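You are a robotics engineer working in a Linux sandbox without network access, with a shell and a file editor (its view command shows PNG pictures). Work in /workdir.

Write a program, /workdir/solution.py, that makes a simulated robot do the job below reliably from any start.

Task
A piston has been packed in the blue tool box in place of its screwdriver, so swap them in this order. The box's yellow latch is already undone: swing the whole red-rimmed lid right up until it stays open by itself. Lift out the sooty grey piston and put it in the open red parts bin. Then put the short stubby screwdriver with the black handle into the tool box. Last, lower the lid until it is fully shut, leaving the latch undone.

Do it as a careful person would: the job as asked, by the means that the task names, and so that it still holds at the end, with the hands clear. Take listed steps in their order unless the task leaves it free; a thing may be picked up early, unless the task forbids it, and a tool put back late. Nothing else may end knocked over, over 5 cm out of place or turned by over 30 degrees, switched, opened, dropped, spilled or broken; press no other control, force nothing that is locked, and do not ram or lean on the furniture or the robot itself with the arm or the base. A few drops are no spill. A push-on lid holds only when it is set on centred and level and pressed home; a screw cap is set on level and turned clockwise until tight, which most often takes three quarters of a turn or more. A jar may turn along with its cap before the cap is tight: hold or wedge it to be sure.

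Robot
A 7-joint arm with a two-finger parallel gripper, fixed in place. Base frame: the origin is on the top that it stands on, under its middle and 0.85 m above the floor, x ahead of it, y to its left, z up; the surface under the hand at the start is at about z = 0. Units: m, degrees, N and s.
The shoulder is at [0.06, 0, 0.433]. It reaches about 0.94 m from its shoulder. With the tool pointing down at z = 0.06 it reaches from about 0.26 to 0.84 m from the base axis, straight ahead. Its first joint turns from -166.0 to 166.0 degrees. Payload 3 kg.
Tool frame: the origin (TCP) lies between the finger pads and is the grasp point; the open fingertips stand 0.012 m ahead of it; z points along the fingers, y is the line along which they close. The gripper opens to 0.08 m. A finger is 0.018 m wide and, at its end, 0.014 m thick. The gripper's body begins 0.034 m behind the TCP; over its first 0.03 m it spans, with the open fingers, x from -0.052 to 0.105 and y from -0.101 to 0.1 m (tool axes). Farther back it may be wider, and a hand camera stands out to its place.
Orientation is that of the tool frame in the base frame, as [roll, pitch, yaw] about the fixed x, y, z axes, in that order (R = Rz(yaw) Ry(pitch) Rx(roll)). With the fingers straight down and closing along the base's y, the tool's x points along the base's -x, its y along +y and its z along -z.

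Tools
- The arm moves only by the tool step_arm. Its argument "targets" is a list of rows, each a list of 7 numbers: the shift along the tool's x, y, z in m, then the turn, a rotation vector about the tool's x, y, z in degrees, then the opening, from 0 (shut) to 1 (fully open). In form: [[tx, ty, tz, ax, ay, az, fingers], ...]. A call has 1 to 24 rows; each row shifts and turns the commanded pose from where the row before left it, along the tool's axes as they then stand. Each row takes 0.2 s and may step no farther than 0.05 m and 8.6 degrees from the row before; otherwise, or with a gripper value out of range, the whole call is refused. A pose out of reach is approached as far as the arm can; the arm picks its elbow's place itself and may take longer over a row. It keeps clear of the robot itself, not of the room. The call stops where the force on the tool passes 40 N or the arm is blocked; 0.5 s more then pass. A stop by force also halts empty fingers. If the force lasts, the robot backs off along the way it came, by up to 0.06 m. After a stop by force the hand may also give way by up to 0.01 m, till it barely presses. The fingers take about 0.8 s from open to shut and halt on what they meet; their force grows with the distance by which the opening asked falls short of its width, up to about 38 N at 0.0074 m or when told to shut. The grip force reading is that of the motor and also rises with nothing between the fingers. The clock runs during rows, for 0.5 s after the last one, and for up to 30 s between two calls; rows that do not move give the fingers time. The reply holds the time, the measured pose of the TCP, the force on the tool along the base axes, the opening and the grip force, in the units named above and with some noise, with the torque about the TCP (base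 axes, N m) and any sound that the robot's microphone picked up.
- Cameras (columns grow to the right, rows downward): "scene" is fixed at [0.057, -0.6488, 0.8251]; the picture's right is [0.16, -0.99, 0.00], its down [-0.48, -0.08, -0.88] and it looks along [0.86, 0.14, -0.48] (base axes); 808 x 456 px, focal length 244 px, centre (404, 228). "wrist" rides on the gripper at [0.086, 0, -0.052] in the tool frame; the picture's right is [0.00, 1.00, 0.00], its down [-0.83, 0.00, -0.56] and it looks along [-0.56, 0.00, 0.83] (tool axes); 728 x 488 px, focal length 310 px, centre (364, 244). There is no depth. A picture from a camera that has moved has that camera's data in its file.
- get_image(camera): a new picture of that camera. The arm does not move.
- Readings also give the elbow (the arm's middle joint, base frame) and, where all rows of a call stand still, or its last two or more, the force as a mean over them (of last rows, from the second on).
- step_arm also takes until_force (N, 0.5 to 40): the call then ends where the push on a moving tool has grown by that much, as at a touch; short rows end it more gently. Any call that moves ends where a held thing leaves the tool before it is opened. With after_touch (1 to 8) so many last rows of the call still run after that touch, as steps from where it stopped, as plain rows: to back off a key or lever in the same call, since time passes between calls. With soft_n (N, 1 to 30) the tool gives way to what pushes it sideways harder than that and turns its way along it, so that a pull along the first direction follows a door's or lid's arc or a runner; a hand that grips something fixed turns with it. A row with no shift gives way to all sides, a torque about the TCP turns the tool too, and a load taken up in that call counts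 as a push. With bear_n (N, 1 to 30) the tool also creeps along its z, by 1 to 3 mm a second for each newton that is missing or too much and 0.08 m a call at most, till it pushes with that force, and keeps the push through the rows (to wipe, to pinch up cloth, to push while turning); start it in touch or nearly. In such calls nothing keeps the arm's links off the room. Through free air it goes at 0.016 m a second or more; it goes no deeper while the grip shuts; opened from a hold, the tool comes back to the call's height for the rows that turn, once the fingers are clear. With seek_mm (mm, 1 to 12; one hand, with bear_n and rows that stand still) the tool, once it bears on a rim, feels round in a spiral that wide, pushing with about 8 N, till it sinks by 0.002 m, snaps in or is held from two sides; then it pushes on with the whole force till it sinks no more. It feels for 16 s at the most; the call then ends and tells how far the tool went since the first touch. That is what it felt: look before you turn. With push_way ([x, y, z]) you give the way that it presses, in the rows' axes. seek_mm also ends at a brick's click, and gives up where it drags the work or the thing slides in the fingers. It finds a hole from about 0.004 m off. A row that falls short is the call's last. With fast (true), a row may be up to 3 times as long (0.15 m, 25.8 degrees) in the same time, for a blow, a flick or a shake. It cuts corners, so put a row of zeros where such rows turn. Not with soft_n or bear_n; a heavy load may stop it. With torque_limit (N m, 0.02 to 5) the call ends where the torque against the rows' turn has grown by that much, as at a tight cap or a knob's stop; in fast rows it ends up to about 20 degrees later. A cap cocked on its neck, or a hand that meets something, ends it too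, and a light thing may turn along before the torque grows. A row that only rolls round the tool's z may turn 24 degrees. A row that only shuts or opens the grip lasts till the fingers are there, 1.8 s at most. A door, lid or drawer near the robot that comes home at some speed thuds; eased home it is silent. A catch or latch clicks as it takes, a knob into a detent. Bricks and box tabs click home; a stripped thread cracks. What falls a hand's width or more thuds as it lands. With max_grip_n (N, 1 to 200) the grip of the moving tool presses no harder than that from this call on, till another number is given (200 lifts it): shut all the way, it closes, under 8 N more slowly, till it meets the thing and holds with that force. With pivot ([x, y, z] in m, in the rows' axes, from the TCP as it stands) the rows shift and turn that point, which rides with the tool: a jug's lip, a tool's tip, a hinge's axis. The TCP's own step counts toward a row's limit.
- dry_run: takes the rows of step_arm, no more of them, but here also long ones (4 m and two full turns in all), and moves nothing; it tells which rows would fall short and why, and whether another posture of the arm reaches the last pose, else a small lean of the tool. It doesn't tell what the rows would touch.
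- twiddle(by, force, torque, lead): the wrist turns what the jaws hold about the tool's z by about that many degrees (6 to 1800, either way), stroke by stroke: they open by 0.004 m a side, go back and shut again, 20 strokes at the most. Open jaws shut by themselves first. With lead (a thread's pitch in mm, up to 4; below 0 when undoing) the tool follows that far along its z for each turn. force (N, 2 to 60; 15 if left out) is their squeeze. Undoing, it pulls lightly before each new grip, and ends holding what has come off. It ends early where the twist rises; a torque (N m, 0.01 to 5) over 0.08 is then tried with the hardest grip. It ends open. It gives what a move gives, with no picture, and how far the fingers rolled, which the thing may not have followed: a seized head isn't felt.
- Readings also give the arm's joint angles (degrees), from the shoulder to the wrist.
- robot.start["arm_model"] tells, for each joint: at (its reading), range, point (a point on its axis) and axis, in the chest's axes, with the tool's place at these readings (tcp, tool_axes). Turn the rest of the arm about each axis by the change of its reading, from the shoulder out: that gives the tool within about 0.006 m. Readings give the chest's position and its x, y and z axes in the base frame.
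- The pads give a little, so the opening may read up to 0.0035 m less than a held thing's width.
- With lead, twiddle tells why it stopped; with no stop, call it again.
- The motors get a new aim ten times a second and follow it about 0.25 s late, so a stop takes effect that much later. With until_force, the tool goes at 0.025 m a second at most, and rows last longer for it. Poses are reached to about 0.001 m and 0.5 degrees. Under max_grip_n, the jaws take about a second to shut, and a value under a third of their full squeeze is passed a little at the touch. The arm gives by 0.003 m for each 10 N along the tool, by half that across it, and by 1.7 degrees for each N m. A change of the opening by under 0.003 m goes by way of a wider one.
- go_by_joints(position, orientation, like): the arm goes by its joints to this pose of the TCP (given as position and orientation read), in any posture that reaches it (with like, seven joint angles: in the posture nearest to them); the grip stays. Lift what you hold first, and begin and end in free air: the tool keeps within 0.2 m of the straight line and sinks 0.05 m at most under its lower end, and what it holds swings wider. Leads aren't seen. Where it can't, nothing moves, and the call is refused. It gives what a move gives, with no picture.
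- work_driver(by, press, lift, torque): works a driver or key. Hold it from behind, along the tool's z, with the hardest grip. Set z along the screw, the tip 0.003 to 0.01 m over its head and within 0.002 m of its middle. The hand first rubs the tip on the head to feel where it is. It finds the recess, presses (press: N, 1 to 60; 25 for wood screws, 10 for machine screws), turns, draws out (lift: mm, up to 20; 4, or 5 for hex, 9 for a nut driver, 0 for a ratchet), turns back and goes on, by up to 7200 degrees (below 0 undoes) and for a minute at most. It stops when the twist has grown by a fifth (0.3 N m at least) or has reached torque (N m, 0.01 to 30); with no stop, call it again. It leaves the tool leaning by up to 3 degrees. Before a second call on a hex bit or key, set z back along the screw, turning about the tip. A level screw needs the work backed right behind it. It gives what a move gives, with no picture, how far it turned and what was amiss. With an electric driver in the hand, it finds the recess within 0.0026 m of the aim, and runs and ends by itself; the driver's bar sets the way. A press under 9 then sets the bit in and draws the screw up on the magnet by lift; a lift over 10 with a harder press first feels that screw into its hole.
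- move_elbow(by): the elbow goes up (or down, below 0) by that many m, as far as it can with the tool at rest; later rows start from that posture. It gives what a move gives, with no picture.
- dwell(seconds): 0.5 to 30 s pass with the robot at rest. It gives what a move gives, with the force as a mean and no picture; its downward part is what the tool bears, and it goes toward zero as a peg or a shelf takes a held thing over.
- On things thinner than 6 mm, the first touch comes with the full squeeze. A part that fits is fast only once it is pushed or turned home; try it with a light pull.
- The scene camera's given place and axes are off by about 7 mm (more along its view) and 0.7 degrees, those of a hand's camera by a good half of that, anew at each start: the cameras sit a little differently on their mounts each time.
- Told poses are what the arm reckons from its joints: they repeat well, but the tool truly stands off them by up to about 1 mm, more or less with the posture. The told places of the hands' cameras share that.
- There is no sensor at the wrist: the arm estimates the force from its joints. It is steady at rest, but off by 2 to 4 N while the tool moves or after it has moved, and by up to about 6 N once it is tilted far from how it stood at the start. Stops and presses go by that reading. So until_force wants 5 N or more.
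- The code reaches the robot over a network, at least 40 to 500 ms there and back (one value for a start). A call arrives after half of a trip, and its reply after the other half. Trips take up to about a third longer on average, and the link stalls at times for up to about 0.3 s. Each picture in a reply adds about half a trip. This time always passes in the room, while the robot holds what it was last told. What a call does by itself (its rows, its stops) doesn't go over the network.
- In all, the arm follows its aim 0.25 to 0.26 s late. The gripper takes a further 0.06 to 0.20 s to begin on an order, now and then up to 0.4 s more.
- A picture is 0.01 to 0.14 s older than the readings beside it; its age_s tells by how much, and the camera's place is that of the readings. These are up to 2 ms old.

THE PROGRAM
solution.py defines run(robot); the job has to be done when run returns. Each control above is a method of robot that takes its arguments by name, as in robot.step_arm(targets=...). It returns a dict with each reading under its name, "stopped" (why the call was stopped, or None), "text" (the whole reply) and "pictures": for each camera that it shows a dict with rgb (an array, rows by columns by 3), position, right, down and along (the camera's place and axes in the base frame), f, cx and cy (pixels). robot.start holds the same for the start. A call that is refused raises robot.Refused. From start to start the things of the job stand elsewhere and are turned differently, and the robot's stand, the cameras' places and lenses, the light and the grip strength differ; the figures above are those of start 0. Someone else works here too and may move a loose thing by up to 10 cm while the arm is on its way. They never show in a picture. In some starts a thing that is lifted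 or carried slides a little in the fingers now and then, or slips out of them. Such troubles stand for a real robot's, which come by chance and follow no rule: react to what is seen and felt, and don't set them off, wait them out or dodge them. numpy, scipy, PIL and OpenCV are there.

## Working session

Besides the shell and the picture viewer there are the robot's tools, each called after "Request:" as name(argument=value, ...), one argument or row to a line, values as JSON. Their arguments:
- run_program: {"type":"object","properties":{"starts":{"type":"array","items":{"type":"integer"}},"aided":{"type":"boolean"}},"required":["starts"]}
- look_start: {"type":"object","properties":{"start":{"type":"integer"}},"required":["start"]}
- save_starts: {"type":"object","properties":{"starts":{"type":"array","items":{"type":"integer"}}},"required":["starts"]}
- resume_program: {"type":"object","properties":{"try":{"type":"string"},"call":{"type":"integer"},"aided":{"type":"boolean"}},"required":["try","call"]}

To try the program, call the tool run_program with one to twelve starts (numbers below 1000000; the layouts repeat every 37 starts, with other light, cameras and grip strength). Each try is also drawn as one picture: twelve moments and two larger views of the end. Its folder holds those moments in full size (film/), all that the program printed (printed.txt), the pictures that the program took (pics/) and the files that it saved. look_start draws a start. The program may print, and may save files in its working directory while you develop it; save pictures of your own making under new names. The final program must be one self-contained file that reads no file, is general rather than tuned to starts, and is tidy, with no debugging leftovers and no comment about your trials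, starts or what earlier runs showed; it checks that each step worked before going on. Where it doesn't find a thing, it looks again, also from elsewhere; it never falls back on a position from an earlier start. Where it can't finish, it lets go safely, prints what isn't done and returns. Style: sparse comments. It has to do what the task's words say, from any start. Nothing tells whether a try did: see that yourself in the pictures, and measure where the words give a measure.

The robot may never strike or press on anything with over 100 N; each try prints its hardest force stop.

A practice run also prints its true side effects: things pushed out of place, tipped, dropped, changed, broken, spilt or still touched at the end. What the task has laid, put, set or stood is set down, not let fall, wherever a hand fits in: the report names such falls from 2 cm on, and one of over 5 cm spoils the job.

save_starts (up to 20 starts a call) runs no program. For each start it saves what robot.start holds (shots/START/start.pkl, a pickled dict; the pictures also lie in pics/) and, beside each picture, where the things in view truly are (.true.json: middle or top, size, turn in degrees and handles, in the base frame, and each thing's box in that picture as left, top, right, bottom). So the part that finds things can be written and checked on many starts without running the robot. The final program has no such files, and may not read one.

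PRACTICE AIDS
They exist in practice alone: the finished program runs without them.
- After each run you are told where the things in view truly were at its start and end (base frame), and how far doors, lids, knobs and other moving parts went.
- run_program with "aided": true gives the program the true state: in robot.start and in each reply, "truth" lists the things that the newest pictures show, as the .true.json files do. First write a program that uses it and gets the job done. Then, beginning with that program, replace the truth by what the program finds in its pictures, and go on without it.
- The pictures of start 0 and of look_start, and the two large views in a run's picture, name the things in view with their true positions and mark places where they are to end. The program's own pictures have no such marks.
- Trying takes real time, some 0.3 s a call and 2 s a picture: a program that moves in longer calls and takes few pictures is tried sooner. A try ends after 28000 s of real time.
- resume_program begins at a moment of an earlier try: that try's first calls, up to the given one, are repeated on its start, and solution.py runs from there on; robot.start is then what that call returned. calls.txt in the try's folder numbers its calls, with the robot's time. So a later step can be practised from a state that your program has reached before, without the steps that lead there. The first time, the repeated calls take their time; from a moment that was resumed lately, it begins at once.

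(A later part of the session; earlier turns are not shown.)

View /workdir/runs/049_start260/film.png

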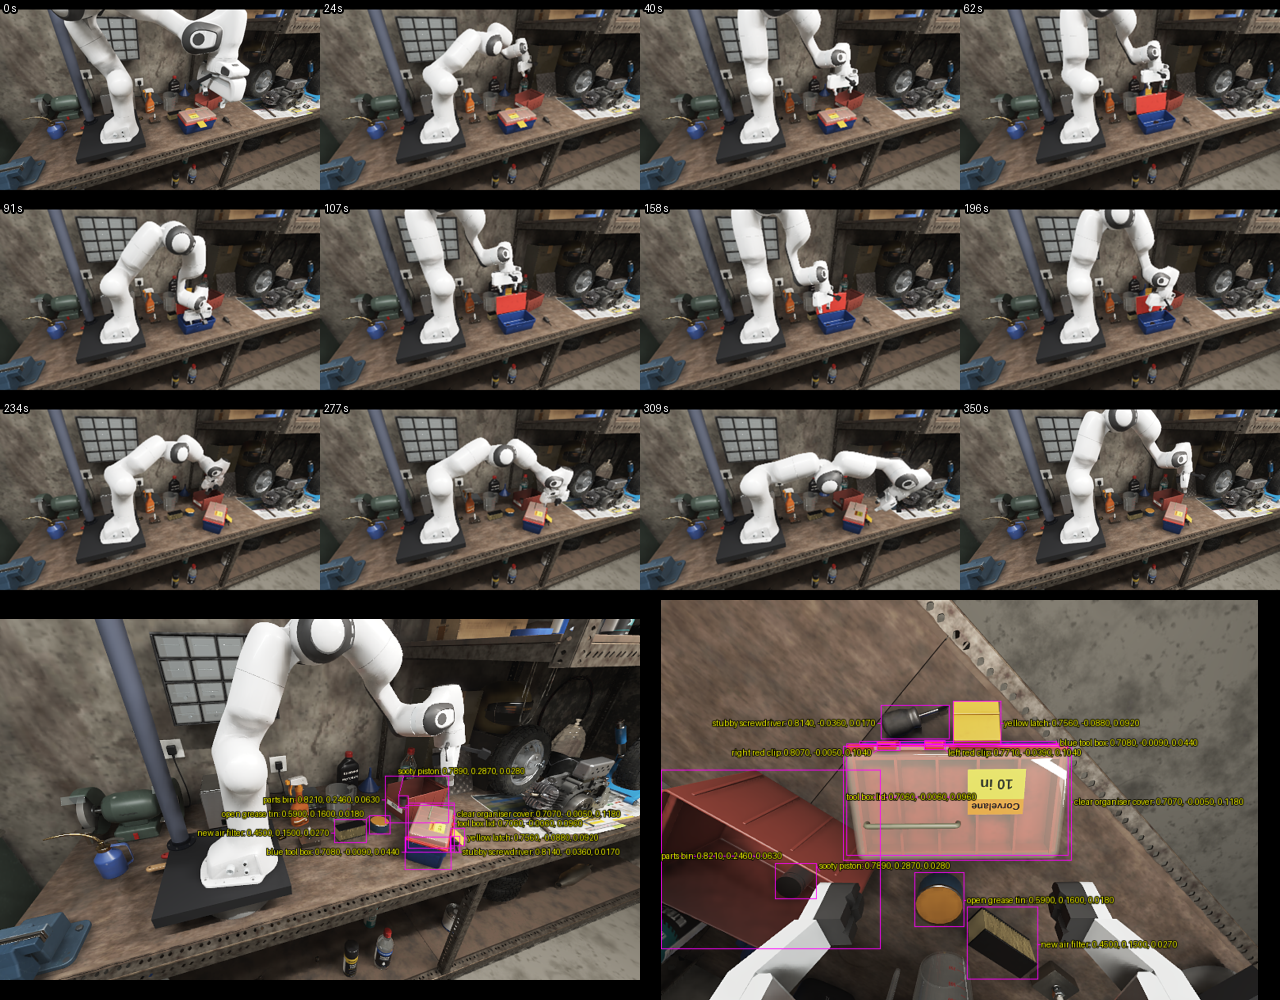

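```bash
cd /workdir && wc -l src/*.py && cat src/f_job.py
```

```text
   62 src/a2_shapes.py
  145 src/a_geom.py
   83 src/b_arm.py
  118 src/c_view.py
  295 src/d_find.py
  416 src/e_plan.py
  533 src/f_job.py
 1652 total
# ---------------------------------------------------------------- the job

LATCH_GRIP = pose((-0.021, -0.1, 0.101), hand_axes(90, 48 * X))
BOX_LOOKOUT = pose((0, -0.02, 0.3), hand_axes(90, -16 * X))
TOUR = [(0.32, 0, 0), (0.28, 0.2, 0), (0.1, 0.22, 0), (-0.12, 0.18, 0), (-0.18, -0.05, 0), (0.1, -0.1, 0)]
TOUCH = 8
PISTON_GRIP = 0.009


class Job:
    def __init__(self, robot):
        self.robot, self.arm = robot, Arm(robot)
        self.mount = np.eye(4)
        self.box = self.bin = self.bench = self.clutter = None
        self.lid = 0.0
        self.places, self.last_seen = {}, {}
        self.missing = self.unconfirmed = None
        self.held = self.hold = self.held_width = None

    # -- what is known

    def room(self, lid=None):
        parts_bin = pose(9 * X) if self.bin is None else self.bin
        return Room(self.box, self.lid if lid is None else lid, parts_bin, self.clutter, self.places)

    def load(self):
        return apply(self.hold, self.held.points) if self.held else None

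    def lid_hull(self):
        return apply(lid_frame(self.box, self.lid), corners(*LID_SLAB))

    def home(self, thing):
        return (self.bin, BIN_HOLLOW) if thing is PISTON else (self.box, BOX_HOLLOW)

    def is_home(self, thing, T):
        return inset(*self.home(thing), apply(T, thing.middle)) > 0.005

    # -- moving

    def go(self, poses, **options):
        """Follows the poses and checks the hold; False if the arm stopped early."""
        done = self.arm.follow(poses, **options)
        if self.held and not done:
            self.arm.read(self.robot.dwell(seconds=1.0))
        if self.held and self.arm.width < 0.5 * self.held_width:
            self.last_seen[self.held], self.held = at(self.arm.pose) * [1, 1, 0], None
            raise Setback("a thing slipped out of the fingers")
        return done

    def must_go(self, poses, **options):
        if not self.go(poses, **options):
            raise Setback("the arm was stopped")

    def retrace(self, poses):
        """Goes back through the poses that were passed before a stop."""
        passed = np.argmin([norm(at(miss)) + 0.002 * norm(rotvec(miss[:3, :3])) for miss in inv(self.arm.aim) @ poses])
        self.go(poses[:passed][::-1], step=0.02)

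    def needs_swivel(self, T):
        return self.clutter and self.room().cost(T[None], 0, self.arm.width)[1, 0] > 0

    def travel(self, goal, swivel=0.0):
        way = self.arm.sweep(goal, 0.017 if self.held else 0.025)
        if self.held:
            way = plan_carry(self.room(), way, (self.arm.swivel(), swivel), self.arm.width, self.load())
        elif self.clutter:
            way = plan_way(self.room(), way, (self.arm.swivel(), swivel), self.arm.width)
        # The elbow is swung low down, because rising or sinking past the shoulder's height may reverse it.
        for stop in (shifted(way[0], min(0, max(0.18, self.arm.aim[2, 3]) - way[0, 2, 3]) * Z), way[0]):
            if norm(at(stop) - at(self.arm.aim)) > 0.001:
                self.must_go([stop], step=0.02)
            if len(way) > 3 and not self.needs_swivel(stop):
                self.arm.set_elbow(0.0)
        leg = 6 if self.held else len(way)
        for first in range(1, len(way), leg):
            if first > 1:
                self.arm.set_elbow(0.0)
            if not self.go(way[first:first + leg], step=0.026 if self.held else 0.04):
                self.retrace(way)
                raise Setback("the arm was stopped")
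            LOG('  drift', self.arm.swivel()) if self.held else 0
        if self.needs_swivel(goal):
            self.arm.set_elbow(swivel)
        if norm(at(way[-1]) - at(goal)) > 0.001:
            self.must_go([goal], step=0.02)
        self.arm.set_elbow(swivel)

    def lower(self, goal):
        """Goes down to the goal by feel; returns by how much it stopped short."""
        if self.go([hover(goal, 0)], step=0.01, until_force=TOUCH):
            self.go([goal], step=0.002, until_force=TOUCH)
        LOG('lowered', *(at(self.arm.pose) - at(goal)), *self.arm.force)
        return norm(at(self.arm.pose) - at(goal))

    def come_away(self, low):
        self.must_go([hover(low, 0), hover(low, 0.025)], step=0.007)

    # -- looking

    def look(self):
        reply = self.robot.get_image(camera="wrist")
        view = View(reply["pictures"]["wrist"], self.arm.pose, self.arm.width, self.mount, self.load())
        SAVE(self, view, reply)
        if self.clutter:
            self.clutter.carve(view, self.bench.bare(view))
        return view

    def look_from(self, T):
        if not self.held:
            self.arm.fingers = 1.0
        self.travel(T)
        return self.look()

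    def look_at(self, point):
        return self.look_from(plan_lookout(self.room(), self.arm.aim, point))

    def views_round_box(self, near):
        """Finds the box near that place and sets the camera's mount by pictures of the bench around it."""
        for _ in range(2):
            if not 0.3 < norm(near) < 0.7:
                return None
            view = self.look_from(flat(0, 0, heading(near)) @ pose((norm(near), 0, 0.32), hand_axes(0, 22 * Y)))
            box = find_shut_box(view, 0.44)
            if box is None:
                return None
            near, aimed = at(box), near
            if norm(near - aimed) < 0.1:
                break
        ahead = flat(0, 0, heading(near))
        views = [view] + [self.look_from(T) for T in (ahead @ pose((0.68, 0.08, LOOKOUT_HEIGHT), hand_axes(0, 12 * Y)),
                                                      ahead @ pose((0.75, -0.02, LOOKOUT_HEIGHT), hand_axes(90, -12 * X)),
                                                      box @ BOX_LOOKOUT)]
        self.mount = find_mount(views, near)
        for view in views:
            view.remount(self.mount)
        self.box = find_shut_box(views[-1])
        return None if self.box is None else views

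    def survey(self):
        guess = at(find_shut_box(View(self.robot.start["pictures"]["scene"]), -1))
        for near in [guess, 0.88 * guess, *(turn(bearing * Z) @ X / 2 for bearing in (0, -20, -40, 20, -60, 40))]:
            try:
                views = self.views_round_box(near)
            except Setback:
                continue
            if views:
                break
        else:
            raise Failed("the tool box was not found")
        blockers = [self.lid_hull(), apply(self.box, BOX_HULL)]
        self.bench, self.clutter = Bench(views, self.box, blockers), Clutter(at(self.box))
        for view in views:
            self.clutter.carve(view, self.bench.bare(view))
        guess = find_bin(views, at(self.box), blockers)
        self.see_bin(apply(self.box, TOUR[1]) if guess is None else at(guess))
        hints = self.sightings(DRIVER, views, at(self.box), 0.58)
        self.last_seen = {PISTON: at(self.box), DRIVER: at(hints[0][0]) if hints else apply(self.box, TOUR[0])}

    def see_bin(self, near):
        blockers = [self.lid_hull(), apply(self.box, BOX_HULL)]
        for point in [near, *apply(self.box, TOUR)]:
            views = [self.look_at(point)]
            guess = find_bin(views, point, blockers, self.bin)
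            if guess is not None:
                aside = at(guess) + 0.1 * unit(at(self.box) - at(guess)) * (norm(at(guess) - point) < 0.06)
                found = find_bin(views + [self.look_at(aside)], point, blockers, guess)
                if found is not None:
                    self.bin = found
                    return
        raise Failed("the parts bin was not found")

    def see_box(self):
        """Finds the box afresh, and whether its lid is open or shut."""
        for aside in ((0, 0, 0), (0, 0, 0), (0.08, -0.03, 0), (-0.08, -0.03, 0), (0, -0.08, 0), (0, 0, 0)):
            view = self.look_from(self.box @ shifted(BOX_LOOKOUT, aside))
            opened = find_open_box([view], at(self.box))
            found = find_shut_box(view) if opened is None else opened
            if found is not None:
                moved = norm(at(found) - at(self.box))
                self.box, self.lid = found, LID_OPEN * (opened is not None)
                LOG('box', *at(found), heading(found[:3, 0]), self.lid)
                if moved < 0.02:
                    return
        raise Failed("the tool box was not seen with its lid right open or shut")

    def sightings(self, thing, views, near, half):
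        """Where these views may show the thing, with scores, the best first."""
        room, other = self.room(), DRIVER if thing is PISTON else PISTON
        greys = [greyness_in_bin(view, self.bin, self.bench.greyness(view)) for view in views]

        def allowed(points):
            free = (norm(points - SHOULDER) < 1.05) & (apply(inv(self.box), points)[..., 1] < 0.38)
            return free & (other not in self.places or norm(points - at(self.places[other])) > 0.03)

        def find(what, middle, reach):
            return find_grey(what, views, greys, middle, reach, room.floor, [self.lid_hull()], allowed)

        def is_other(T, score):
            was = self.places.get(other)
            if was is None or norm(at(T) - at(was)) > 0.25 or room.wall_between(at(T), at(was)):
                return False
            outdone = other.sure_score + max(0, score - thing.sure_score + 0.03)
            return any(norm(at(T) - at(R)) < 0.03 and match > outdone for R, match in find(other, at(T), 0.1))

        found = [(T, score + self.odds(thing, T)) for T, score in find(thing, near, half)
                 if score > 0.55 and not is_other(T, score)]
        return sorted(found, key=lambda sighting: -sighting[1])

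    def odds(self, thing, T):
        """What the place adds to a score: a poorer match will do where nothing else that is grey can lie."""
        inside = self.room().inset(at(T)) > 0
        was_empty = inside or self.clutter.height(at(T)) == 0
        if (thing is self.missing and was_empty) or (thing is PISTON and self.is_home(thing, T)):
            return 0.2
        if thing is DRIVER or inside:
            return 0.0
        return 0.06 if was_empty else -0.12

    def note(self, thing, T):
        self.places[thing], self.last_seen[thing] = T, at(T)

    def locate(self, thing):
        for aside in ((0, 0, 0), (0.04, -0.04, 0)):
            ruled_out = []
            for point in [self.last_seen[thing], at(self.box), at(self.bin), *apply(self.box, TOUR)]:
                for T, score in self.sightings(thing, [self.look_at(point + aside)], point, 0.3)[:3]:
                    if score < thing.sure_score or norm((at(T) - point)[:2]) > 0.05:
                        if any(norm(at(T) - place) < 0.03 for place in ruled_out):
                            continue
                        ruled_out.append(at(T))
                        T, score = (self.sightings(thing, [self.look_at(at(T) + aside)], at(T), 0.1) + [(T, 0)])[0]
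                    if score >= thing.sure_score:
                        return self.note(thing, T)
            self.missing = thing
        raise Failed(f"the {thing.name} was not found")

    # -- the lid

    def set_lid(self, angle):
        for _ in range(5):
            try:
                self.see_box()
                if self.lid == angle:
                    return
                self.swing_lid()
            except Setback:
                self.back_off()
        raise Failed("the lid would not stay where it was put")

    def swing_lid(self):
        angles = np.linspace(LID_OPEN, 0.5, 48) if self.lid else np.linspace(0, LID_OPEN - 2, 25)
        arc = [lid_frame(self.box, angle) @ LATCH_GRIP for angle in angles]
        self.travel(arc[0] @ pose(-0.05 * Z))
        if self.go(arc[:1], step=0.01, until_force=TOUCH):
            self.arm.grip(0, max_grip_n=12)
            if self.has_latch() and not self.go(arc[1:]) and self.has_latch():
                self.retrace(arc)
            self.arm.grip(FULL_OPENING)
        self.must_go([self.arm.aim @ pose(-0.05 * Z)], step=0.015)

    def has_latch(self):
        return abs(self.arm.width - LATCH_WIDTH) < 0.006

    # -- picking up and setting down

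    def choose_grip(self, thing, lid=None, high=False):
        place, room = self.places[thing], self.room(lid)
        if thing is DRIVER:
            handle, shaft = (-0.01, 0, 0.02), (0.041, 0.046, 0.066)
            ways = [(handle, 0.06, 0), (handle, FULL_OPENING, 3), (shaft, 0.024, 4)]
        else:
            span = (0, 0.028 if high else PISTON_GRIP, 0.028) if stands(place) else (-0.012, 0, 0.012)
            ways = [(span, 0.064, 0), (span, FULL_OPENING, 1)]
        best = None
        for span, opening, extra in ways:
            if best is None or best.price > extra + 1:
                plan = plan_grip(room, thing, place, span, opening)
                if plan and (best is None or plan.price + extra < best.price):
                    best = plan._replace(price=plan.price + extra)
        return best

    def approach(self, thing, plan, spot, leeway=1.0):
        """Brings the open fingers to that spot of the thing, unless a last look shows that it lies otherwise than planned."""
        self.arm.fingers = 1.0
        self.travel(hover(plan.pose), plan.swivel)
        planned = self.places.pop(thing)
        place, score = (self.sightings(thing, [self.look()], at(planned), 0.1) + [(planned, 0)])[0]
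        if score < thing.sure_score - 0.11 or norm(at(place) - at(planned)) > 0.015:
            # A thing that was found again where this look missed it is merely hidden from here.
            place, before, self.unconfirmed = planned, self.unconfirmed, at(planned)
            if before is None or norm(before - at(planned)) > 0.006:
                return False
        self.note(thing, place)
        shift, turned = apply(place, spot) - apply(planned, spot), np.degrees(norm(place[:3, 0] - planned[:3, 0]))
        LOG('pick', thing.name, *shift, turned, *at(place), heading(place[:3, 0]))
        if norm(shift) > 0.004 * leeway or stands(place) != stands(planned) or (thing is DRIVER and turned > 9 * leeway):
            return False
        self.arm.grip(plan.opening, max_grip_n=200)
        if self.lower(shifted(plan.pose, shift)) > 0.005 * leeway:
            raise Setback("the hand met something on its way down")
        return True

    def pick(self, thing, plan):
        if not self.approach(thing, plan, at(inv(self.places[thing]) @ plan.pose) * X * (thing is DRIVER)):
            return
        place = self.places[thing]
        self.arm.grip(0)
        del self.places[thing]
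        hold = settled(inv(self.arm.pose) @ place, thing)
        LOG('gripped', self.arm.width, *at(hold), *hold[:3, 0], *self.arm.force)
        if self.arm.width < (0.001 if on_shaft(norm(at(hold))) else 0.02):
            raise Setback("the fingers closed on nothing")
        self.held, self.hold, self.held_width = thing, hold, self.arm.width
        self.clutter.heights[norm(self.clutter.grid - apply(place, thing.middle)) < 0.05] = 0
        self.come_away(self.arm.aim)

    def set_down(self, plan):
        """Lowers the held thing and lets go, provided that it would not fall far."""
        floor = self.room().floor(at(plan.pose))
        # A thing that has slid in the fingers touches down early, so a stop alone is no reason to go back.
        if self.lower(plan.pose) > 0.003 and fall(self.held, self.arm.pose @ self.hold, floor) > 0.036:
            raise Setback("the hand met something on its way down")
        gap = apply(self.arm.pose, self.load())[:, 2].min() - floor
        if gap > 0.003 and not self.arm.reply["stopped"]:
            self.go([shifted(self.arm.aim, -min(gap, 0.009) * Z)], step=0.001, until_force=TOUCH)
            LOG('FEEL', gap, self.arm.pose[2, 3] - plan.pose[2, 3])
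        thing, self.held = self.held, None
        self.last_seen[thing] = at(self.arm.pose @ self.hold)
        self.release(plan.opening, floor)

    def release(self, opening, floor):
        """Opens, lets the floor strip off what clings to a pad, and feels whether it came along all the same."""
        for wider in (0, 0.004, 0.008, 0.016):
            low = self.arm.aim
            deeper = shifted(low, -np.clip(fingertips(low[None], opening)[..., 2].min() - floor - 0.005, 0, 0.009) * Z)
            self.arm.grip(opening + wider)
            self.go([deeper], step=0.001, until_force=TOUCH)
            self.come_away(low)
            self.arm.grip(0)
            if self.arm.width < 0.5 * self.held_width:
                return
            LOG('CLINGS')
            self.lower(deeper)
        raise Failed("a thing clings to the fingers")

    def plan_home(self, thing, hold, width):
        T, hollow = self.home(thing)
        yaw, room = heading(T[:3, 0]), self.room(LID_OPEN if thing is DRIVER else None)
        if thing is PISTON:
            inside = apply(T, [(x, y, 0.05) for x in (-0.035, 0, 0.035) for y in (-0.06, -0.035, -0.01)])
            over = apply(T, [(0, y, 0.095) for y in (-0.07, 0.07)])
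            ways = [seeds(room, inside, [yaw]), seeds(room, inside, [yaw + 180]), seeds(room, over, yaw + np.arange(0, 360, 30))]
        else:
            ways = [seeds(room, apply(T, [(0, y, 0.025) for y in (-0.022, -0.01, 0.01)]), [yaw + 85, yaw + 95])]

        def wish(places):
            room_left = inset(T, hollow, apply(places, thing.points[::3])).min(1)
            return ramp(room_left, 0.015, 0) ** 2, excess(room_left, 0.004, 1) / 0.004

        return cheapest((plan_release(room, thing, hold, width + 0.016, starts, wish) for starts in ways), 1.0)

    def put_home(self, plan):
        """Puts the held thing into the bin or box, unless a last look shows that this has moved."""
        self.travel(hover(plan.pose), plan.swivel)
        view, into_bin, (planned, _) = self.look(), self.held is PISTON, self.home(self.held)
        mask = unblocked(view, [self.lid_hull()] * into_bin)
        found, score = fit_edges([view], [mask], bin_edges if into_bin else open_box_edges, planned, 0.004, 2)
        LOG('put', score, *at(inv(planned) @ found), heading((inv(planned) @ found)[:3, 0]))
        if score < 0.42:
            return self.see_bin(at(self.bin)) if into_bin else self.see_box()
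        self.set_down(plan._replace(pose=found @ inv(planned) @ plan.pose))

    def put_aside(self):
        """Lays the screwdriver on bare bench, where it can be gripped as the box needs it."""
        room, lid_open = self.room(), self.room(LID_OPEN)
        bare = self.clutter.depth(self.clutter.heights == 0)
        here = at(self.arm.pose) * [1, 1, 0]

        def wish(places):
            free = lookup(bare, self.clutter.pixels(apply(places, [-0.01 * X, 0.05 * X]))).min(1)
            grips = pose(at(places) * [1, 1, 0] + 0.018 * Z, hand_axes(heading(places[:, :3, 0])))
            price, fault = lid_open.cost(shifted(grips, 0.006 * Z), 0, FULL_OPENING, margin=0.02)
            price += norm(at(places) - here) / 0.1 + 3 * ramp(free, 0.08, 0.03) ** 2
            price += 3 * ramp(Posture(grips).ease, 3, 0)
            return price, fault + excess(free, 0.03, 1) / 0.01

        spots = self.clutter.grid[::3, ::3][bare[::3, ::3] > 0.03]
        spots = spots[np.argsort(norm(spots - here) + 3 * excess(norm(spots - SHOULDER), 0, 0.85))[:24]]
        starts = [flat(x, y, yaw, 0.017) @ inv(self.hold) for x, y, _ in spots for yaw in range(0, 360, 20)]
        plan = starts and plan_release(room, DRIVER, self.hold, self.arm.width + 0.016, np.array(starts), wish)
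        if not plan:
            raise Failed("there is no room to lay the screwdriver down")
        LOG("ASIDE")
        self.travel(hover(plan.pose, 0.025), plan.swivel)
        self.set_down(plan)

    def deliver(self, regrip):
        thing = self.held
        plan = self.plan_home(thing, self.hold, max(self.arm.width, np.ptp(self.load()[:, 1])))
        fits = self.lid and plan and plan.price < 2 and norm(at(self.hold)) < 0.008
        if thing is DRIVER and (regrip or not fits):
            self.put_aside()
        elif plan:
            self.put_home(plan)
        else:
            raise Failed("the parts bin is out of reach")

    def feel_along(self, shift, step, force):
        """Moves the empty hand by the shift until it meets something, and no farther than there is room."""
        way = shifted(self.arm.aim, np.outer(np.linspace(0, 1, 24), shift))
        fault = self.room().cost(way, self.arm.swivel(), FULL_OPENING)[1]
        self.go(way[np.maximum.accumulate(fault) < fault[0] + 0.7][-1:], step=step, until_force=force)

    def rake(self, thing, limit):
        """Draws an ill-placed thing along with a fingertip; False if that has too high a price."""
        place, room = self.places[thing], self.room()
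        for shift in easier_shifts(room.without_things(), thing, place):
            plan = plan_rake(room, thing, place, shift)
            if plan and plan.price < limit:
                break
        else:
            return False
        if self.approach(thing, plan, np.zeros(3), leeway=2.5):
            LOG('RAKE', plan.price, *shift[:2])
            del self.places[thing]
            self.feel_along(0.007 * unit(shift) - 0.02 * Z, 0.002, TOUCH)
            self.feel_along(0.001 * unit(shift) - 0.002 * Z, 0.001, TOUCH)
            self.feel_along(shift + 0.012 * unit(shift), 0.004, 2 * TOUCH)
            self.must_go([shifted(self.arm.aim, 0.04 * Z - 0.003 * unit(shift))], step=0.005)
        return True

    def fetch(self, thing):
        high = False
        if thing is PISTON:
            plan = self.plan_home(thing, pose(PISTON_GRIP * Z, turn(90 * Y)), thing.width)
            high = plan is None or plan.price > 3
        plan = self.choose_grip(thing, LID_OPEN, high)
        if (plan is None or plan.price > 10) and self.rake(thing, 2 * (plan.price - 8) if plan else np.inf):
            return
        if plan and thing is DRIVER and not self.lid:
            return self.set_lid(LID_OPEN)
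        if not plan and inset(self.box, BOX_HOLLOW, at(self.places[thing])) < 0:
            plan = self.choose_grip(thing, 0, high)
            if plan and self.lid:
                self.set_lid(0)
        if not plan:
            raise Failed(f"the {thing.name} cannot be gripped where it lies")
        self.pick(thing, plan)

    def persist(self, thing, step):
        """Repeats the step, which returns True once nothing is left to do, through slips and stops."""
        upset = False
        for _ in range(40):
            try:
                if upset:
                    self.take_stock()
                if self.held:
                    self.deliver(regrip=upset)
                elif thing not in self.places:
                    self.locate(thing)
                elif step():
                    return
                upset = False
            except Setback as setback:
                LOG('SETBACK', str(setback))
                upset = True
                self.places.pop(thing, None)
                self.back_off()
        raise Failed(f"the {thing.name} could not be brought to its place")

    def back_off(self):
        if not self.held:
            self.arm.grip(self.arm.width + 0.004)
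        if self.arm.aim[2, 3] < LOOKOUT_HEIGHT - 0.02:
            self.arm.follow([hover(self.arm.aim, rise) for rise in (0, max(0, 0.15 - self.arm.aim[2, 3]))], step=0.01)

    def take_stock(self):
        """Finds the box and the bin again after the arm may have pushed them."""
        if inset(self.bin, BIN_HOLLOW, at(self.arm.pose)) > -0.12:
            self.see_bin(at(self.bin))
        if self.held:
            self.see_box()
        else:
            self.set_lid(self.lid)

    # -- the steps

    def make_room(self):
        """Moves the screwdriver first if the open lid would keep the hand from it."""
        def step():
            plan = self.choose_grip(DRIVER, LID_OPEN)
            if plan and plan.price < 4:
                return True
            now = self.choose_grip(DRIVER)
            if not now or (plan and plan.price < now.price + 3):
                return True
            self.pick(DRIVER, now)

        self.persist(DRIVER, step)

    def open_box(self):
        self.survey()
        self.make_room()
        self.set_lid(LID_OPEN)

    def bring(self, thing):
        def step():
            if self.is_home(thing, self.places[thing]):
                return True
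            self.fetch(thing)

        self.persist(thing, step)

    def let_go(self):
        if self.held:
            self.arm.move(shifted(self.arm.aim, -self.arm.aim[2, 3] * Z), step=0.005, until_force=TOUCH)
        self.arm.grip(self.arm.width + 0.016)
        self.arm.move(shifted(self.arm.aim, max(0, LOOKOUT_HEIGHT - self.arm.aim[2, 3]) * Z), step=0.015)


def run(robot):
    job = Job(robot)
    steps = [("open the lid", job.open_box),
             ("put the piston into the parts bin", lambda: job.bring(PISTON)),
             ("put the screwdriver into the tool box", lambda: job.bring(DRIVER)),
             ("shut the lid", lambda: job.set_lid(0))]
    for number, (_, step) in enumerate(steps):
        try:
            step()
        except (Failed, Setback, robot.Refused) as trouble:
            job.let_go()
            print(f"Stopped because {trouble}. Not done: " + "; ".join(name for name, _ in steps[number:]) + ".")
            return
```

```bash
cd /workdir && cat src/e_plan.py
```

```text
# ---------------------------------------------------------------- room for the arm

def edge_points(half):
    ends = corners(-half, half)
    return np.vstack([np.linspace(a, b, int(norm(b - a) / 0.009) + 2)
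                      for a, b in itertools.combinations(ends, 2) if (a != b).sum() == 1])


class Blocks:
    """A union of cuboids, each given as (frame, one corner, the opposite corner)."""

    def __init__(self, blocks):
        frames = np.array([T @ pose(np.add(a, b) / 2) for T, a, b in blocks])
        halves = np.array([np.abs(np.subtract(a, b)) / 2 for _, a, b in blocks])
        self.corners = np.vstack([apply(T, corners(-half, half)) for T, half in zip(frames, halves)])
        self.edges = np.vstack([apply(T, edge_points(half)) for T, half in zip(frames, halves)])
        self.to_local = inv(frames)[:, :3].swapaxes(0, 1).reshape(-1, 4).astype(np.float32)
        self.halves = halves.T[..., None].astype(np.float32)

    def gap(self, points):
        local = self.to_local[:, :3] @ points.reshape(-1, 3).T.astype(np.float32) + self.to_local[:, 3:]
        out = np.abs(local).reshape(*self.halves.shape[:2], -1) - self.halves
        gaps = np.sqrt((np.maximum(out, 0) ** 2).sum(0)) + np.minimum(out.max(0), 0)
        return gaps.min(0).reshape(points.shape[:-1])


@functools.lru_cache(None)
def hand_blocks(opening):
    level = np.eye(4)
    fingers = [(flat(0, 0, yaw) @ pose(opening / 2 * Y), *part) for yaw in (0, 180) for part in FINGER_PARTS]
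    return Blocks(fingers + [
        (level, (-0.023, -0.102, -0.055), (0.023, 0.102, -0.034)),
        (level, (-0.027, -0.102, -0.075), (0.027, 0.102, -0.055)),
        (level, (-0.032, -0.102, -0.105), (0.032, 0.102, -0.075)),
        (level, (-0.03, -0.092, -0.14), (0.03, 0.0, -0.105)),
        (level, (-0.053, -0.017, -0.083), (-0.02, 0.017, -0.047)),
        (level, (-0.042, -0.06, -0.105), (-0.02, 0.06, -0.055)),
        (level, (-0.036, -0.095, -0.105), (-0.02, 0.095, -0.055)),
        (level, (0.03, -0.007, -0.15), (0.1, 0.007, -0.09)),
        (pose((0.093, 0, -0.068), turn(-34 * Y)), (-0.0135, -0.0135, -0.0135), (0.0135, 0.0135, 0.0135)),
        (pose((0.053, 0, -0.079), turn(-23.5 * Y)), (-0.03, -0.007, -0.013), (0.03, 0.007, 0.0))])


def fingertips(poses, opening):
    return apply(poses, [(0, side * (opening / 2 + 0.006), 0.012) for side in (1, -1)]).swapaxes(0, 1)


def box_blocks(box, lid_angle):
    lid = lid_frame(box, lid_angle)
    walls = [(box @ flat(0, 0.004, yaw) @ pose((0, out, BOX_RIM), turn(-6 * X)), (-long, -0.006, -BOX_RIM), (long, 0, 0))
             for yaw, out, long in ((0, 0.067, 0.121), (90, 0.121, 0.067), (180, 0.067, 0.121), (270, 0.121, 0.067))]
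    return walls + [(lid, (-0.126, -0.08, 0.086), (0.126, 0.073, 0.135)), (lid, (-0.05, -0.121, 0.092), (0.008, -0.066, 0.113))]


def bin_blocks(T):
    w, n, h = BIN_SIZE
    blocks = [(T, (-w, -n, 0), (w, 0.004 - n, BIN_FRONT)), (T, (-w, n - 0.004, 0), (w, n, h)),
              (T, (-w, 0.102, 0), (w, n, 0.112))]
    for side in (1, -1):
        blocks += [(T, (side * w, -n, 0), (side * (w - 0.004), n, h)), (T, (side * w, -n, 0), (side * 0.062, 0.004 - n, h))]
    return blocks


def inset(T, hollow, points):
    """How far inside the walls of the box or bin the points lie."""
    local = apply(inv(T), points)[..., :2]
    return np.minimum(local - hollow[0], hollow[1] - local).min(-1)


# Balls round the wrist and forearm: offsets along the wrist's axis and the forearm, and the radius.
WRIST_BALLS = np.array([(0, 0, 0.056), (0.04, 0, 0.054), (0.08, 0, 0.053), (0.088, -0.05, 0.04), (0.08, -0.11, 0.04),
                        (0.03, -0.07, 0.05), (0.02, -0.14, 0.055), (0.05, -0.18, 0.05), (0, -0.22, 0.06)])
FLANGE_BALLS = np.array([(-0.125, 0.048), (-0.16, 0.048), (-0.2, 0.048), (-0.25, 0.05)])
HEADROOM = 0.605  # a shelf hangs over the bench
BALL_RADII = np.concatenate([WRIST_BALLS[:, 2], FLANGE_BALLS[:, 1]])


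class Clutter:
    """How high unknown things may stand: space is free where bare bench was seen through it."""
    CELL, HALF = 0.01, 0.7

    def __init__(self, middle):
        self.grid = level_grid(middle, self.HALF, self.CELL, 0.0)
        self.heights = np.full(self.grid.shape[:2], HEADROOM, np.float32)

    def carve(self, view, bare):
        bare = cv2.erode(cv2.morphologyEx(bare * view.clear, cv2.MORPH_CLOSE, disc(2)), disc(3))
        for z in np.arange(0, 0.26, 0.02):
            free = view.sample(bare, self.grid + z * Z) > 0.9
            self.heights[free] = np.minimum(self.heights[free], z)

    def height(self, point):
        return lookup(self.heights, self.pixels(point[None]))[0]

    def depth(self, area):
        return cv2.distanceTransform(np.uint8(area), cv2.DIST_L2, 5) * self.CELL

    def pixels(self, points):
        return (points - self.grid[0, 0])[..., :2] / self.CELL


class Room:
    """The obstacles at one moment, and what it costs to put the tool among them."""

    def __init__(self, box, lid_angle, parts_bin, clutter, places):
        self.box, self.bin, self.clutter = box, parts_bin, clutter
        self.solid = Blocks(box_blocks(box, lid_angle) + bin_blocks(parts_bin))
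        self.loose = np.vstack([apply(T, thing.points) for thing, T in places.items()] + [-Z])
        self.edges = self.solid.edges[self.solid.edges[:, 2] > 0.02]
        known = self.inset(clutter.grid) > -0.025
        for T in places.values():
            known |= norm(clutter.grid - at(T)) < 0.05
        # The box stands at the bench's front edge, and the floor beyond may look like bench.
        behind = apply(inv(box), clutter.grid)[..., 1]
        bare = (known | (clutter.heights == 0)) & (behind > -0.14)
        self.heights = clutter.heights * ~known * (behind > -0.1)
        self.open_bench = clutter.depth(cv2.morphologyEx(np.uint8(bare), cv2.MORPH_CLOSE, disc(2)))

    def without_things(self):
        room = copy.copy(self)
        room.loose = self.loose[-1:]
        return room

    def inset(self, points):
        return np.maximum(inset(self.box, BOX_HOLLOW, points), inset(self.bin, BIN_HOLLOW, points))

    def floor(self, points):
        return FLOOR * (self.inset(points) > 0)

    def wall_between(self, a, b):
        return self.solid.gap(np.linspace(a, b, 24)).min(0) < 0.001

    def check(self, poses, swivel, opening, held=None):
        """For each pose: the posture, the gaps left at several parts, and how far it dips into unseen space."""
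        posture, hand = Posture(poses, swivel), hand_blocks(round(opening, 3))
        balls = np.hstack([
            posture.wrist[:, None] + WRIST_BALLS[:, :2] @ np.stack([posture.wrist_axis, posture.forearm], 1),
            apply(poses, np.outer(FLANGE_BALLS[:, 0], Z))])
        tips = apply(poses, hand.corners)
        gaps = [self.solid.gap(tips).min(1), (self.solid.gap(balls) - BALL_RADII).min(1) - 0.008,
                2 * (tips[..., 2].min(1) - self.floor(at(poses))) + 0.001,
                10 * (HEADROOM - (balls[..., 2] + BALL_RADII)[:, [0, 2, -1]].max(1))]
        for points in (self.edges, self.loose):
            local = apply(inv(poses), points)
            near = (np.abs(local - (0.028, 0, -0.064)) < (0.115, 0.135, 0.11)).all(-1)
            gap = np.full(near.shape, 0.03)
            if near.any():
                gap[near] = hand.gap(local[near])
            gaps.append(gap.min(1))
        if held is not None:
            load = apply(poses, held[::3])
            gaps.append(self.solid.gap(load).min(1) + 0.002)
            tips = np.hstack([tips, load])
        lowest = np.hstack([tips, balls - np.outer(BALL_RADII, Z)])
        dip = ramp(lookup(self.heights, self.clutter.pixels(lowest)) - lowest[..., 2], 0, 0.03)
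        return posture, np.stack(gaps, 1), (dip * (0.1 + np.exp(-lowest[..., 2] / 0.1))).sum(1)

    def cost(self, poses, swivel, opening, held=None, margin=0.008):
        """A price for each pose, and a fault that is above zero where the pose is not possible."""
        posture, gaps, dip = self.check(poses, swivel, opening, held)
        price = 4 * (ramp(gaps, margin, 0) ** 2).sum(1) + ramp(posture.ease, 1, 0) ** 2 + 0.3 * dip
        return np.array([price, np.maximum(0, -posture.ease) + np.maximum(0, 0.002 - gaps).sum(1) / 0.004])

    def visit_cost(self, poses, swivel, opening, held=None):
        """The price and fault of going down to each pose and coming away again."""
        way = [poses] + [hover(poses, rise) for rise in (0, 0.035, 0.075, HOVER)]
        price, fault = self.cost(np.vstack(way), np.tile(swivel, len(way)), opening, held).reshape(2, len(way), -1).max(1)
        return price + 0.15 * (swivel != 0) + (swivel / 60) ** 2, fault + np.maximum(0, -Posture(way[-1]).ease)


# ---------------------------------------------------------------- choosing poses

HOVER, LOOKOUT_HEIGHT = 0.12, 0.304
BENDS = (0, -0.15, 0.15, -0.3, 0.3, -0.5, 0.5)
RANDOM = np.random.default_rng(0)
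Plan = collections.namedtuple("Plan", "pose swivel opening price")


def hover(T, rise=HOVER):
    """The pose drawn back along the fingers and then raised."""
    return shifted(T @ pose(-0.018 * Z), rise * Z)


def search(cost, poses, opening, reach):
    """Improves each pose at random, with the elbow's swivel, and keeps the best; None if none is possible."""
    poses, swivels = np.repeat(poses, 3, 0), np.tile([0.0, 25.0, -25.0], len(poses))
    price, fault = cost(poses, swivels)
    best = np.argsort(price + 15 * fault)[:14]
    poses, swivels = poses[best], swivels[best]
    for scale in np.geomspace(1, 0.06, 24):
        tries = max(24, 160 // len(poses))
        steps = scale * RANDOM.normal(size=(len(poses) * tries, 7))
        steps *= (RANDOM.random(steps.shape) < 0.6) * RANDOM.uniform(0.3, 1.3, (len(steps), 1))
        steps[::tries] = 0
        poses, swivels = np.repeat(poses, tries, 0), np.repeat(swivels, tries) + 30 * steps[:, 6]
        poses = pose(at(poses) + reach * steps[:, :3], poses[:, :3, :3] @ turn(12 * steps[:, 3:6]))
        swivels = np.clip(swivels, -55, 55) * (np.abs(swivels) > 6)
        price, fault = cost(poses, swivels)
        total = price + 15 * fault + 2 * (fault > 0) / scale
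        best = total.reshape(-1, tries).argmin(1) + np.arange(0, len(total), tries)
        best = best[total[best].argsort()][:max(2, int(0.8 * len(best)))]
        poses, swivels = poses[best], swivels[best]
    LOG('  search', price[best[0]], fault[best[0]], swivels[0], *at(poses[0]), yaw_and_lean(poses[0])[0], *yaw_and_lean(poses[0])[1][:2])
    return None if fault[best[0]] > 0.05 else Plan(poses[0], swivels[0], opening, price[best[0]])


def cheapest(plans, enough):
    best = None
    for plan in plans:
        if plan and (best is None or plan.price < best.price):
            best = plan
        if best and best.price < enough:
            break
    return best


def slant(sine):
    return np.degrees(np.arcsin(np.clip(sine, -1, 1)))


def excess(value, low, high):
    return np.abs(value - np.clip(value, low, high))


def seeds(room, places, yaws):
    """Poses at these places, leant as far as the reach or the box's end walls ask."""
    found = []
    for place, yaw in itertools.product(places, yaws):
        out = (place - SHOULDER) * [1, 1, 0]
        lean = np.clip(400 * (norm(out) - 0.3 * place[2] - 0.76), 0, 32) * unit(out)
        if inset(room.box, BOX_HOLLOW, place) > 0:
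            lean = 200 * (place - at(room.box))
        found.append(pose(place, hand_axes(yaw, np.cross(lean, Z))))
    return np.array(found)


def on_shaft(along):
    return along > 0.035


def plan_grip(room, thing, place, span, opening):
    """A grip across the thing; `span` is the least, best and greatest place along its axis."""
    upright, (low, along, high) = stands(place), span
    play = (0.003, 0.012 if opening == FULL_OPENING else 0.004, 0.004)
    shortfall = 0.003 if on_shaft(along) else 0.007

    def cost(poses, swivel):
        local = inv(poses) @ place
        axis = local[:, :3, 0]
        slide = -dot(at(local), axis)
        off = at(local) + slide[:, None] * axis
        askew, pitch = slant(axis[:, 1]), slant(axis[:, 0] if upright else axis[:, 2])
        price, fault = room.visit_cost(poses, swivel, opening)
        if thing is PISTON and not upright:
            # Its ends can be gripped well off the axis, but one of them is hollow.
            by_ends = np.abs(askew) > 65
            off[by_ends, ::2] *= 0.35
            price += 2.0 * by_ends
            askew = 0.7 * ((askew + 45) % 90 - 45)
        price += ((off / play) ** 2).sum(1) + ((slide - along) / 0.005) ** 2 + (askew / 12) ** 2 + (pitch / 15) ** 2
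        # The screwdriver only fits into the box with its tip away from the hand camera.
        price += 2.0 * (thing is DRIVER) * (axis[:, 0] > 0)
        fault += (excess(slide, low, high) + excess(norm(off[:, ::2]), 0, shortfall)) / 0.003 + excess(askew, -32, 32) / 10
        return price, fault + 9 * room.wall_between(*fingertips(poses, opening))

    yaw = heading(room.box[:3, 0] if upright else place[:3, 0])
    yaws = yaw + (np.arange(0, 360, 30) if upright else np.add.outer(range(0, 360, 90), [-20, 0, 0, 20]).ravel())
    return search(cost, seeds(room, [apply(place, along * X) + 0.002 * Z], yaws), opening, 0.007)


def easier_shifts(room, thing, place):
    """Short, free ways over the floor to where the thing is gripped more easily, the best first."""
    shifts = level_grid((0, 0), 0.09, 0.01, 0.0).reshape(-1, 3)
    path = at(place) + shifts[:, None] * np.linspace(0, 1, 12)[:, None]
    bench = lookup(room.open_bench, room.clutter.pixels(path))
    free = (room.solid.gap(path[:, 2:]).min(1) > 0.008) & (bench.min(1) >= min(0.05, bench[0, 0]))
    yaws = heading(room.box[:3, 0] if thing is PISTON else place[:3, 0]) + np.arange(0, 360, 45 if thing is PISTON else 180)
    grips = pose((at(place) + 0.004 * Z + shifts)[:, None], hand_axes(yaws)).reshape(-1, 4, 4)
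    price, fault = room.cost(grips, 20, 0.06, margin=0.012)
    price = (price + 15 * fault).reshape(len(shifts), -1).min(1) + norm(shifts) / 0.05
    now = price[norm(shifts).argmin()]
    price[~free | (norm(shifts) < 0.015)] = np.inf
    limit = max(0.8 * now, price.min() + 2)
    while price.min() < limit:
        shift = shifts[price.argmin()]
        price[unit(shifts) @ unit(shift) > 0.85] = np.inf
        yield shift


def plan_rake(room, thing, place, shift):
    """A pose with one open fingertip behind the thing, or else just over it, to draw it along."""
    way, body = unit(shift), thing.parts[0] @ place[:3, :3].T
    back, top = (-body @ way).max() + 0.012, body[:, 2].max()
    ends = [corners((-0.009, side * 0.04, 0.012), (0.009, side * 0.054, 0.012)) for side in (1, -1)]

    def cost(poses, swivel):
        tips = np.array([apply(poses, end) for end in ends]) - at(place)
        lowest = (tips * softmax(-tips[..., 2:] / 0.003, axis=2)).sum(2)
        tip = lowest[norm(lowest + back * way).argmin(0), np.arange(len(poses))]
        behind, aside = -tip @ way, tip @ np.cross(Z, way)
        price, fault = room.visit_cost(poses, swivel, FULL_OPENING)
        price += ((behind - back) / 0.008) ** 2 + (tip[:, 2] / 0.01) ** 2 + (aside / 0.004) ** 2
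        fault += (excess(behind, -0.002, 1) + excess(tip[:, 2], -1, top + 0.009) + excess(aside, -0.012, 0.012)) / 0.003
        sink = np.outer(np.maximum(0.003, tip[:, 2] - top + 0.006), Z)
        fault += room.without_things().cost(shifted(poses, 0.02 * way - sink), swivel, FULL_OPENING)[1]
        return price, fault + 9 * room.wall_between(at(place), at(place) + tip)

    starts = seeds(room, [at(place) - back * way / 2 + top * Z], heading(room.box[:3, 0]) + np.arange(0, 360, 15))
    return search(cost, np.vstack([starts @ pose((0, side, -0.012)) for side in (-0.046, 0.046)]), FULL_OPENING, 0.007)


def settled(hold, thing):
    """The thing's pose in the hand once the closing fingers have centred and squared it."""
    axis = hold[:3, 0]
    square = np.sign(axis[1]) * Y if thing is PISTON and abs(axis[1]) > 0.7 else unit(axis * [1, 0, 1])
    slide = -at(hold) @ axis
    twist = turn(unit(np.cross(axis, square)) * slant(norm(np.cross(axis, square))))
    return pose((at(hold) + slide * (axis - square)) * [1, 0, 1], twist @ hold[:3, :3])


def fall(thing, places, floor):
    """How far the thing would sink if it were let go at these places."""
    return apply(places, [0 * X, thing.middle])[..., 2].max(-1) - floor - thing.rests[0][0][2, 3]


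def plan_release(room, thing, hold, opening, starts, wish):
    """A pose that sets the held thing down gently; `wish` gives the price and fault of where it ends."""
    held = apply(hold, thing.points)

    def cost(poses, swivel):
        floor = room.floor(at(poses))
        gap = apply(poses, held)[..., 2].min(1) - floor
        drop = fall(thing, poses @ hold, floor)
        price, fault = np.add(room.visit_cost(poses, swivel, opening, held), wish(poses @ hold))
        return (price + (np.abs(gap) + drop) / 0.012 + 4 * ramp(drop, 0.012, 0.02),
                fault + excess(gap, -0.001, 1) / 0.003 + excess(drop, -1, 0.046) / 0.01)

    return search(cost, starts, opening, 0.014)


def raised(poses, height):
    return shifted(poses, np.outer(np.maximum(0, height - poses[..., 2, 3]), Z))


def bent(sweep, bend, lag=0.0):
    """The sweep bowed sideways, with its shift lagging behind its turn."""
    shift, bow = at(sweep[-1]) - at(sweep[0]), np.sin(np.linspace(0, np.pi, len(sweep)))
    return shifted(sweep, np.outer(bow, bend * np.cross(Z, shift) - lag * shift))


def plan_way(room, sweep, swivels, opening):
    """The empty hand's straight sweep, raised and bent no more than needed."""
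    heights = np.arange(0.05, 0.32, 0.025)
    ends = sum(np.maximum.accumulate(room.cost(raised(end, heights), swivel, opening)[1])
               for end, swivel in zip(sweep[[0, -1]], swivels))
    best = np.inf, None
    for (height, end_fault), bend in itertools.product(zip(heights, ends), BENDS):
        way = raised(bent(sweep, bend), height)
        price, fault = room.cost(way, 0, opening, margin=0.028)
        total = price.max() + price.mean() + 15 * (fault.sum() + end_fault) + way[:, 2, 3].mean() / 0.1 + abs(bend)
        if total < best[0]:
            best = total, way
    LOG('  way', best[0], best[1][:, 2, 3].max())
    return best[1]


def cheapest_levels(tolls):
    """The least sum through a table of steps by levels, from level 0 to level 0, and the top level at each step."""
    totals, sources = np.where(np.arange(tolls.shape[1]) == 0, 0, np.inf), []
    for toll in tolls:
        climb = np.cumsum(toll) - toll / 2
        sums = totals[:, None] + (toll[:, None] + toll + np.abs(climb[:, None] - climb)) / 2
        totals = sums.min(0)
        sources.append(sums.argmin(0))
    levels = [0]
    for source in sources[::-1]:
        levels.insert(0, source[levels[0]])
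    return totals[0], np.maximum(levels[:-1], levels[1:])


def plan_carry(room, sweep, swivels, opening, held):
    """A way that keeps the load low and far from the bench's edge, and rises only for a wall."""
    steps = np.r_[0, :len(sweep), -1]
    heights = np.arange(sweep[:, 2, 3].min(), 0.32, 0.015)
    drift = np.resize([10, -10], len(sweep) - 2)  # the elbow strays a little while the arm moves
    swivel = np.tile([swivels[0], 0, *drift, 0, swivels[1]], len(heights))
    best = np.inf, None
    for bend, lag in itertools.product((*BENDS, -0.65, 0.65), (0, 0.32, -0.32)):
        way = bent(sweep, bend, lag)
        way[1:-1, 2, 3] = 0
        poses = np.vstack([raised(way[steps], height) for height in heights])
        price, fault = room.cost(poses, swivel, opening, held, margin=0.022)
        height = poses[:, 2, 3]
        # What slips out may bounce, and rolls mostly along the line on which the fingers close.
        landing = at(poses) + np.multiply.outer([-0.7, 0, 0.7], height[:, None] * poses[:, :3, 1])
        bench = lookup(room.open_bench, room.clutter.pixels(landing))
        risk = ramp(room.inset(at(poses)), 0.04, 0.01) * (height / 0.1) ** 2 * (0.5 + 3 * ramp(bench, 0.13, 0).mean(0))
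        tolls = (1 + 4 * price + height / 0.5 + risk) / len(steps) + 15 * fault
        total, levels = cheapest_levels(tolls.reshape(len(heights), -1).T)
        if total + abs(bend) < best[0]:
            best = total + abs(bend), raised(way, heights[levels[1:-1]])
    LOG('  carry', best[0], *np.int32(100 * best[1][:, 2, 3]))
    return best[1]


def plan_lookout(room, now, point):
    """A pose that puts the hand camera as nearly over the point as reach and obstacles allow."""
    spins, short = np.array(list(itertools.product(range(-180, 180, 15), (0, 0.05, 0.1)))).T
    axes = hand_axes(yaw_and_lean(now)[0] + spins) @ turn(np.outer(21 - 120 * short, Y))
    out = (point - axes @ HAND_CAMERA + short[:, None] * axes[..., 0] - SHOULDER) * [1, 1, 0]
    reach = np.clip(norm(out), 0.3, 0.76 + 0.2 * dot(axes[..., 2], unit(out)))
    poses = pose(SHOULDER * [1, 1, 0] + unit(out) * reach[:, None] + LOOKOUT_HEIGHT * Z, axes)
    price, fault = room.cost(poses, 0, FULL_OPENING, margin=0.035)
    return poses[np.argmin(price + 99 * fault + (np.abs(norm(out) - reach) + short) / 0.05 + np.abs(spins) / 90)]
```

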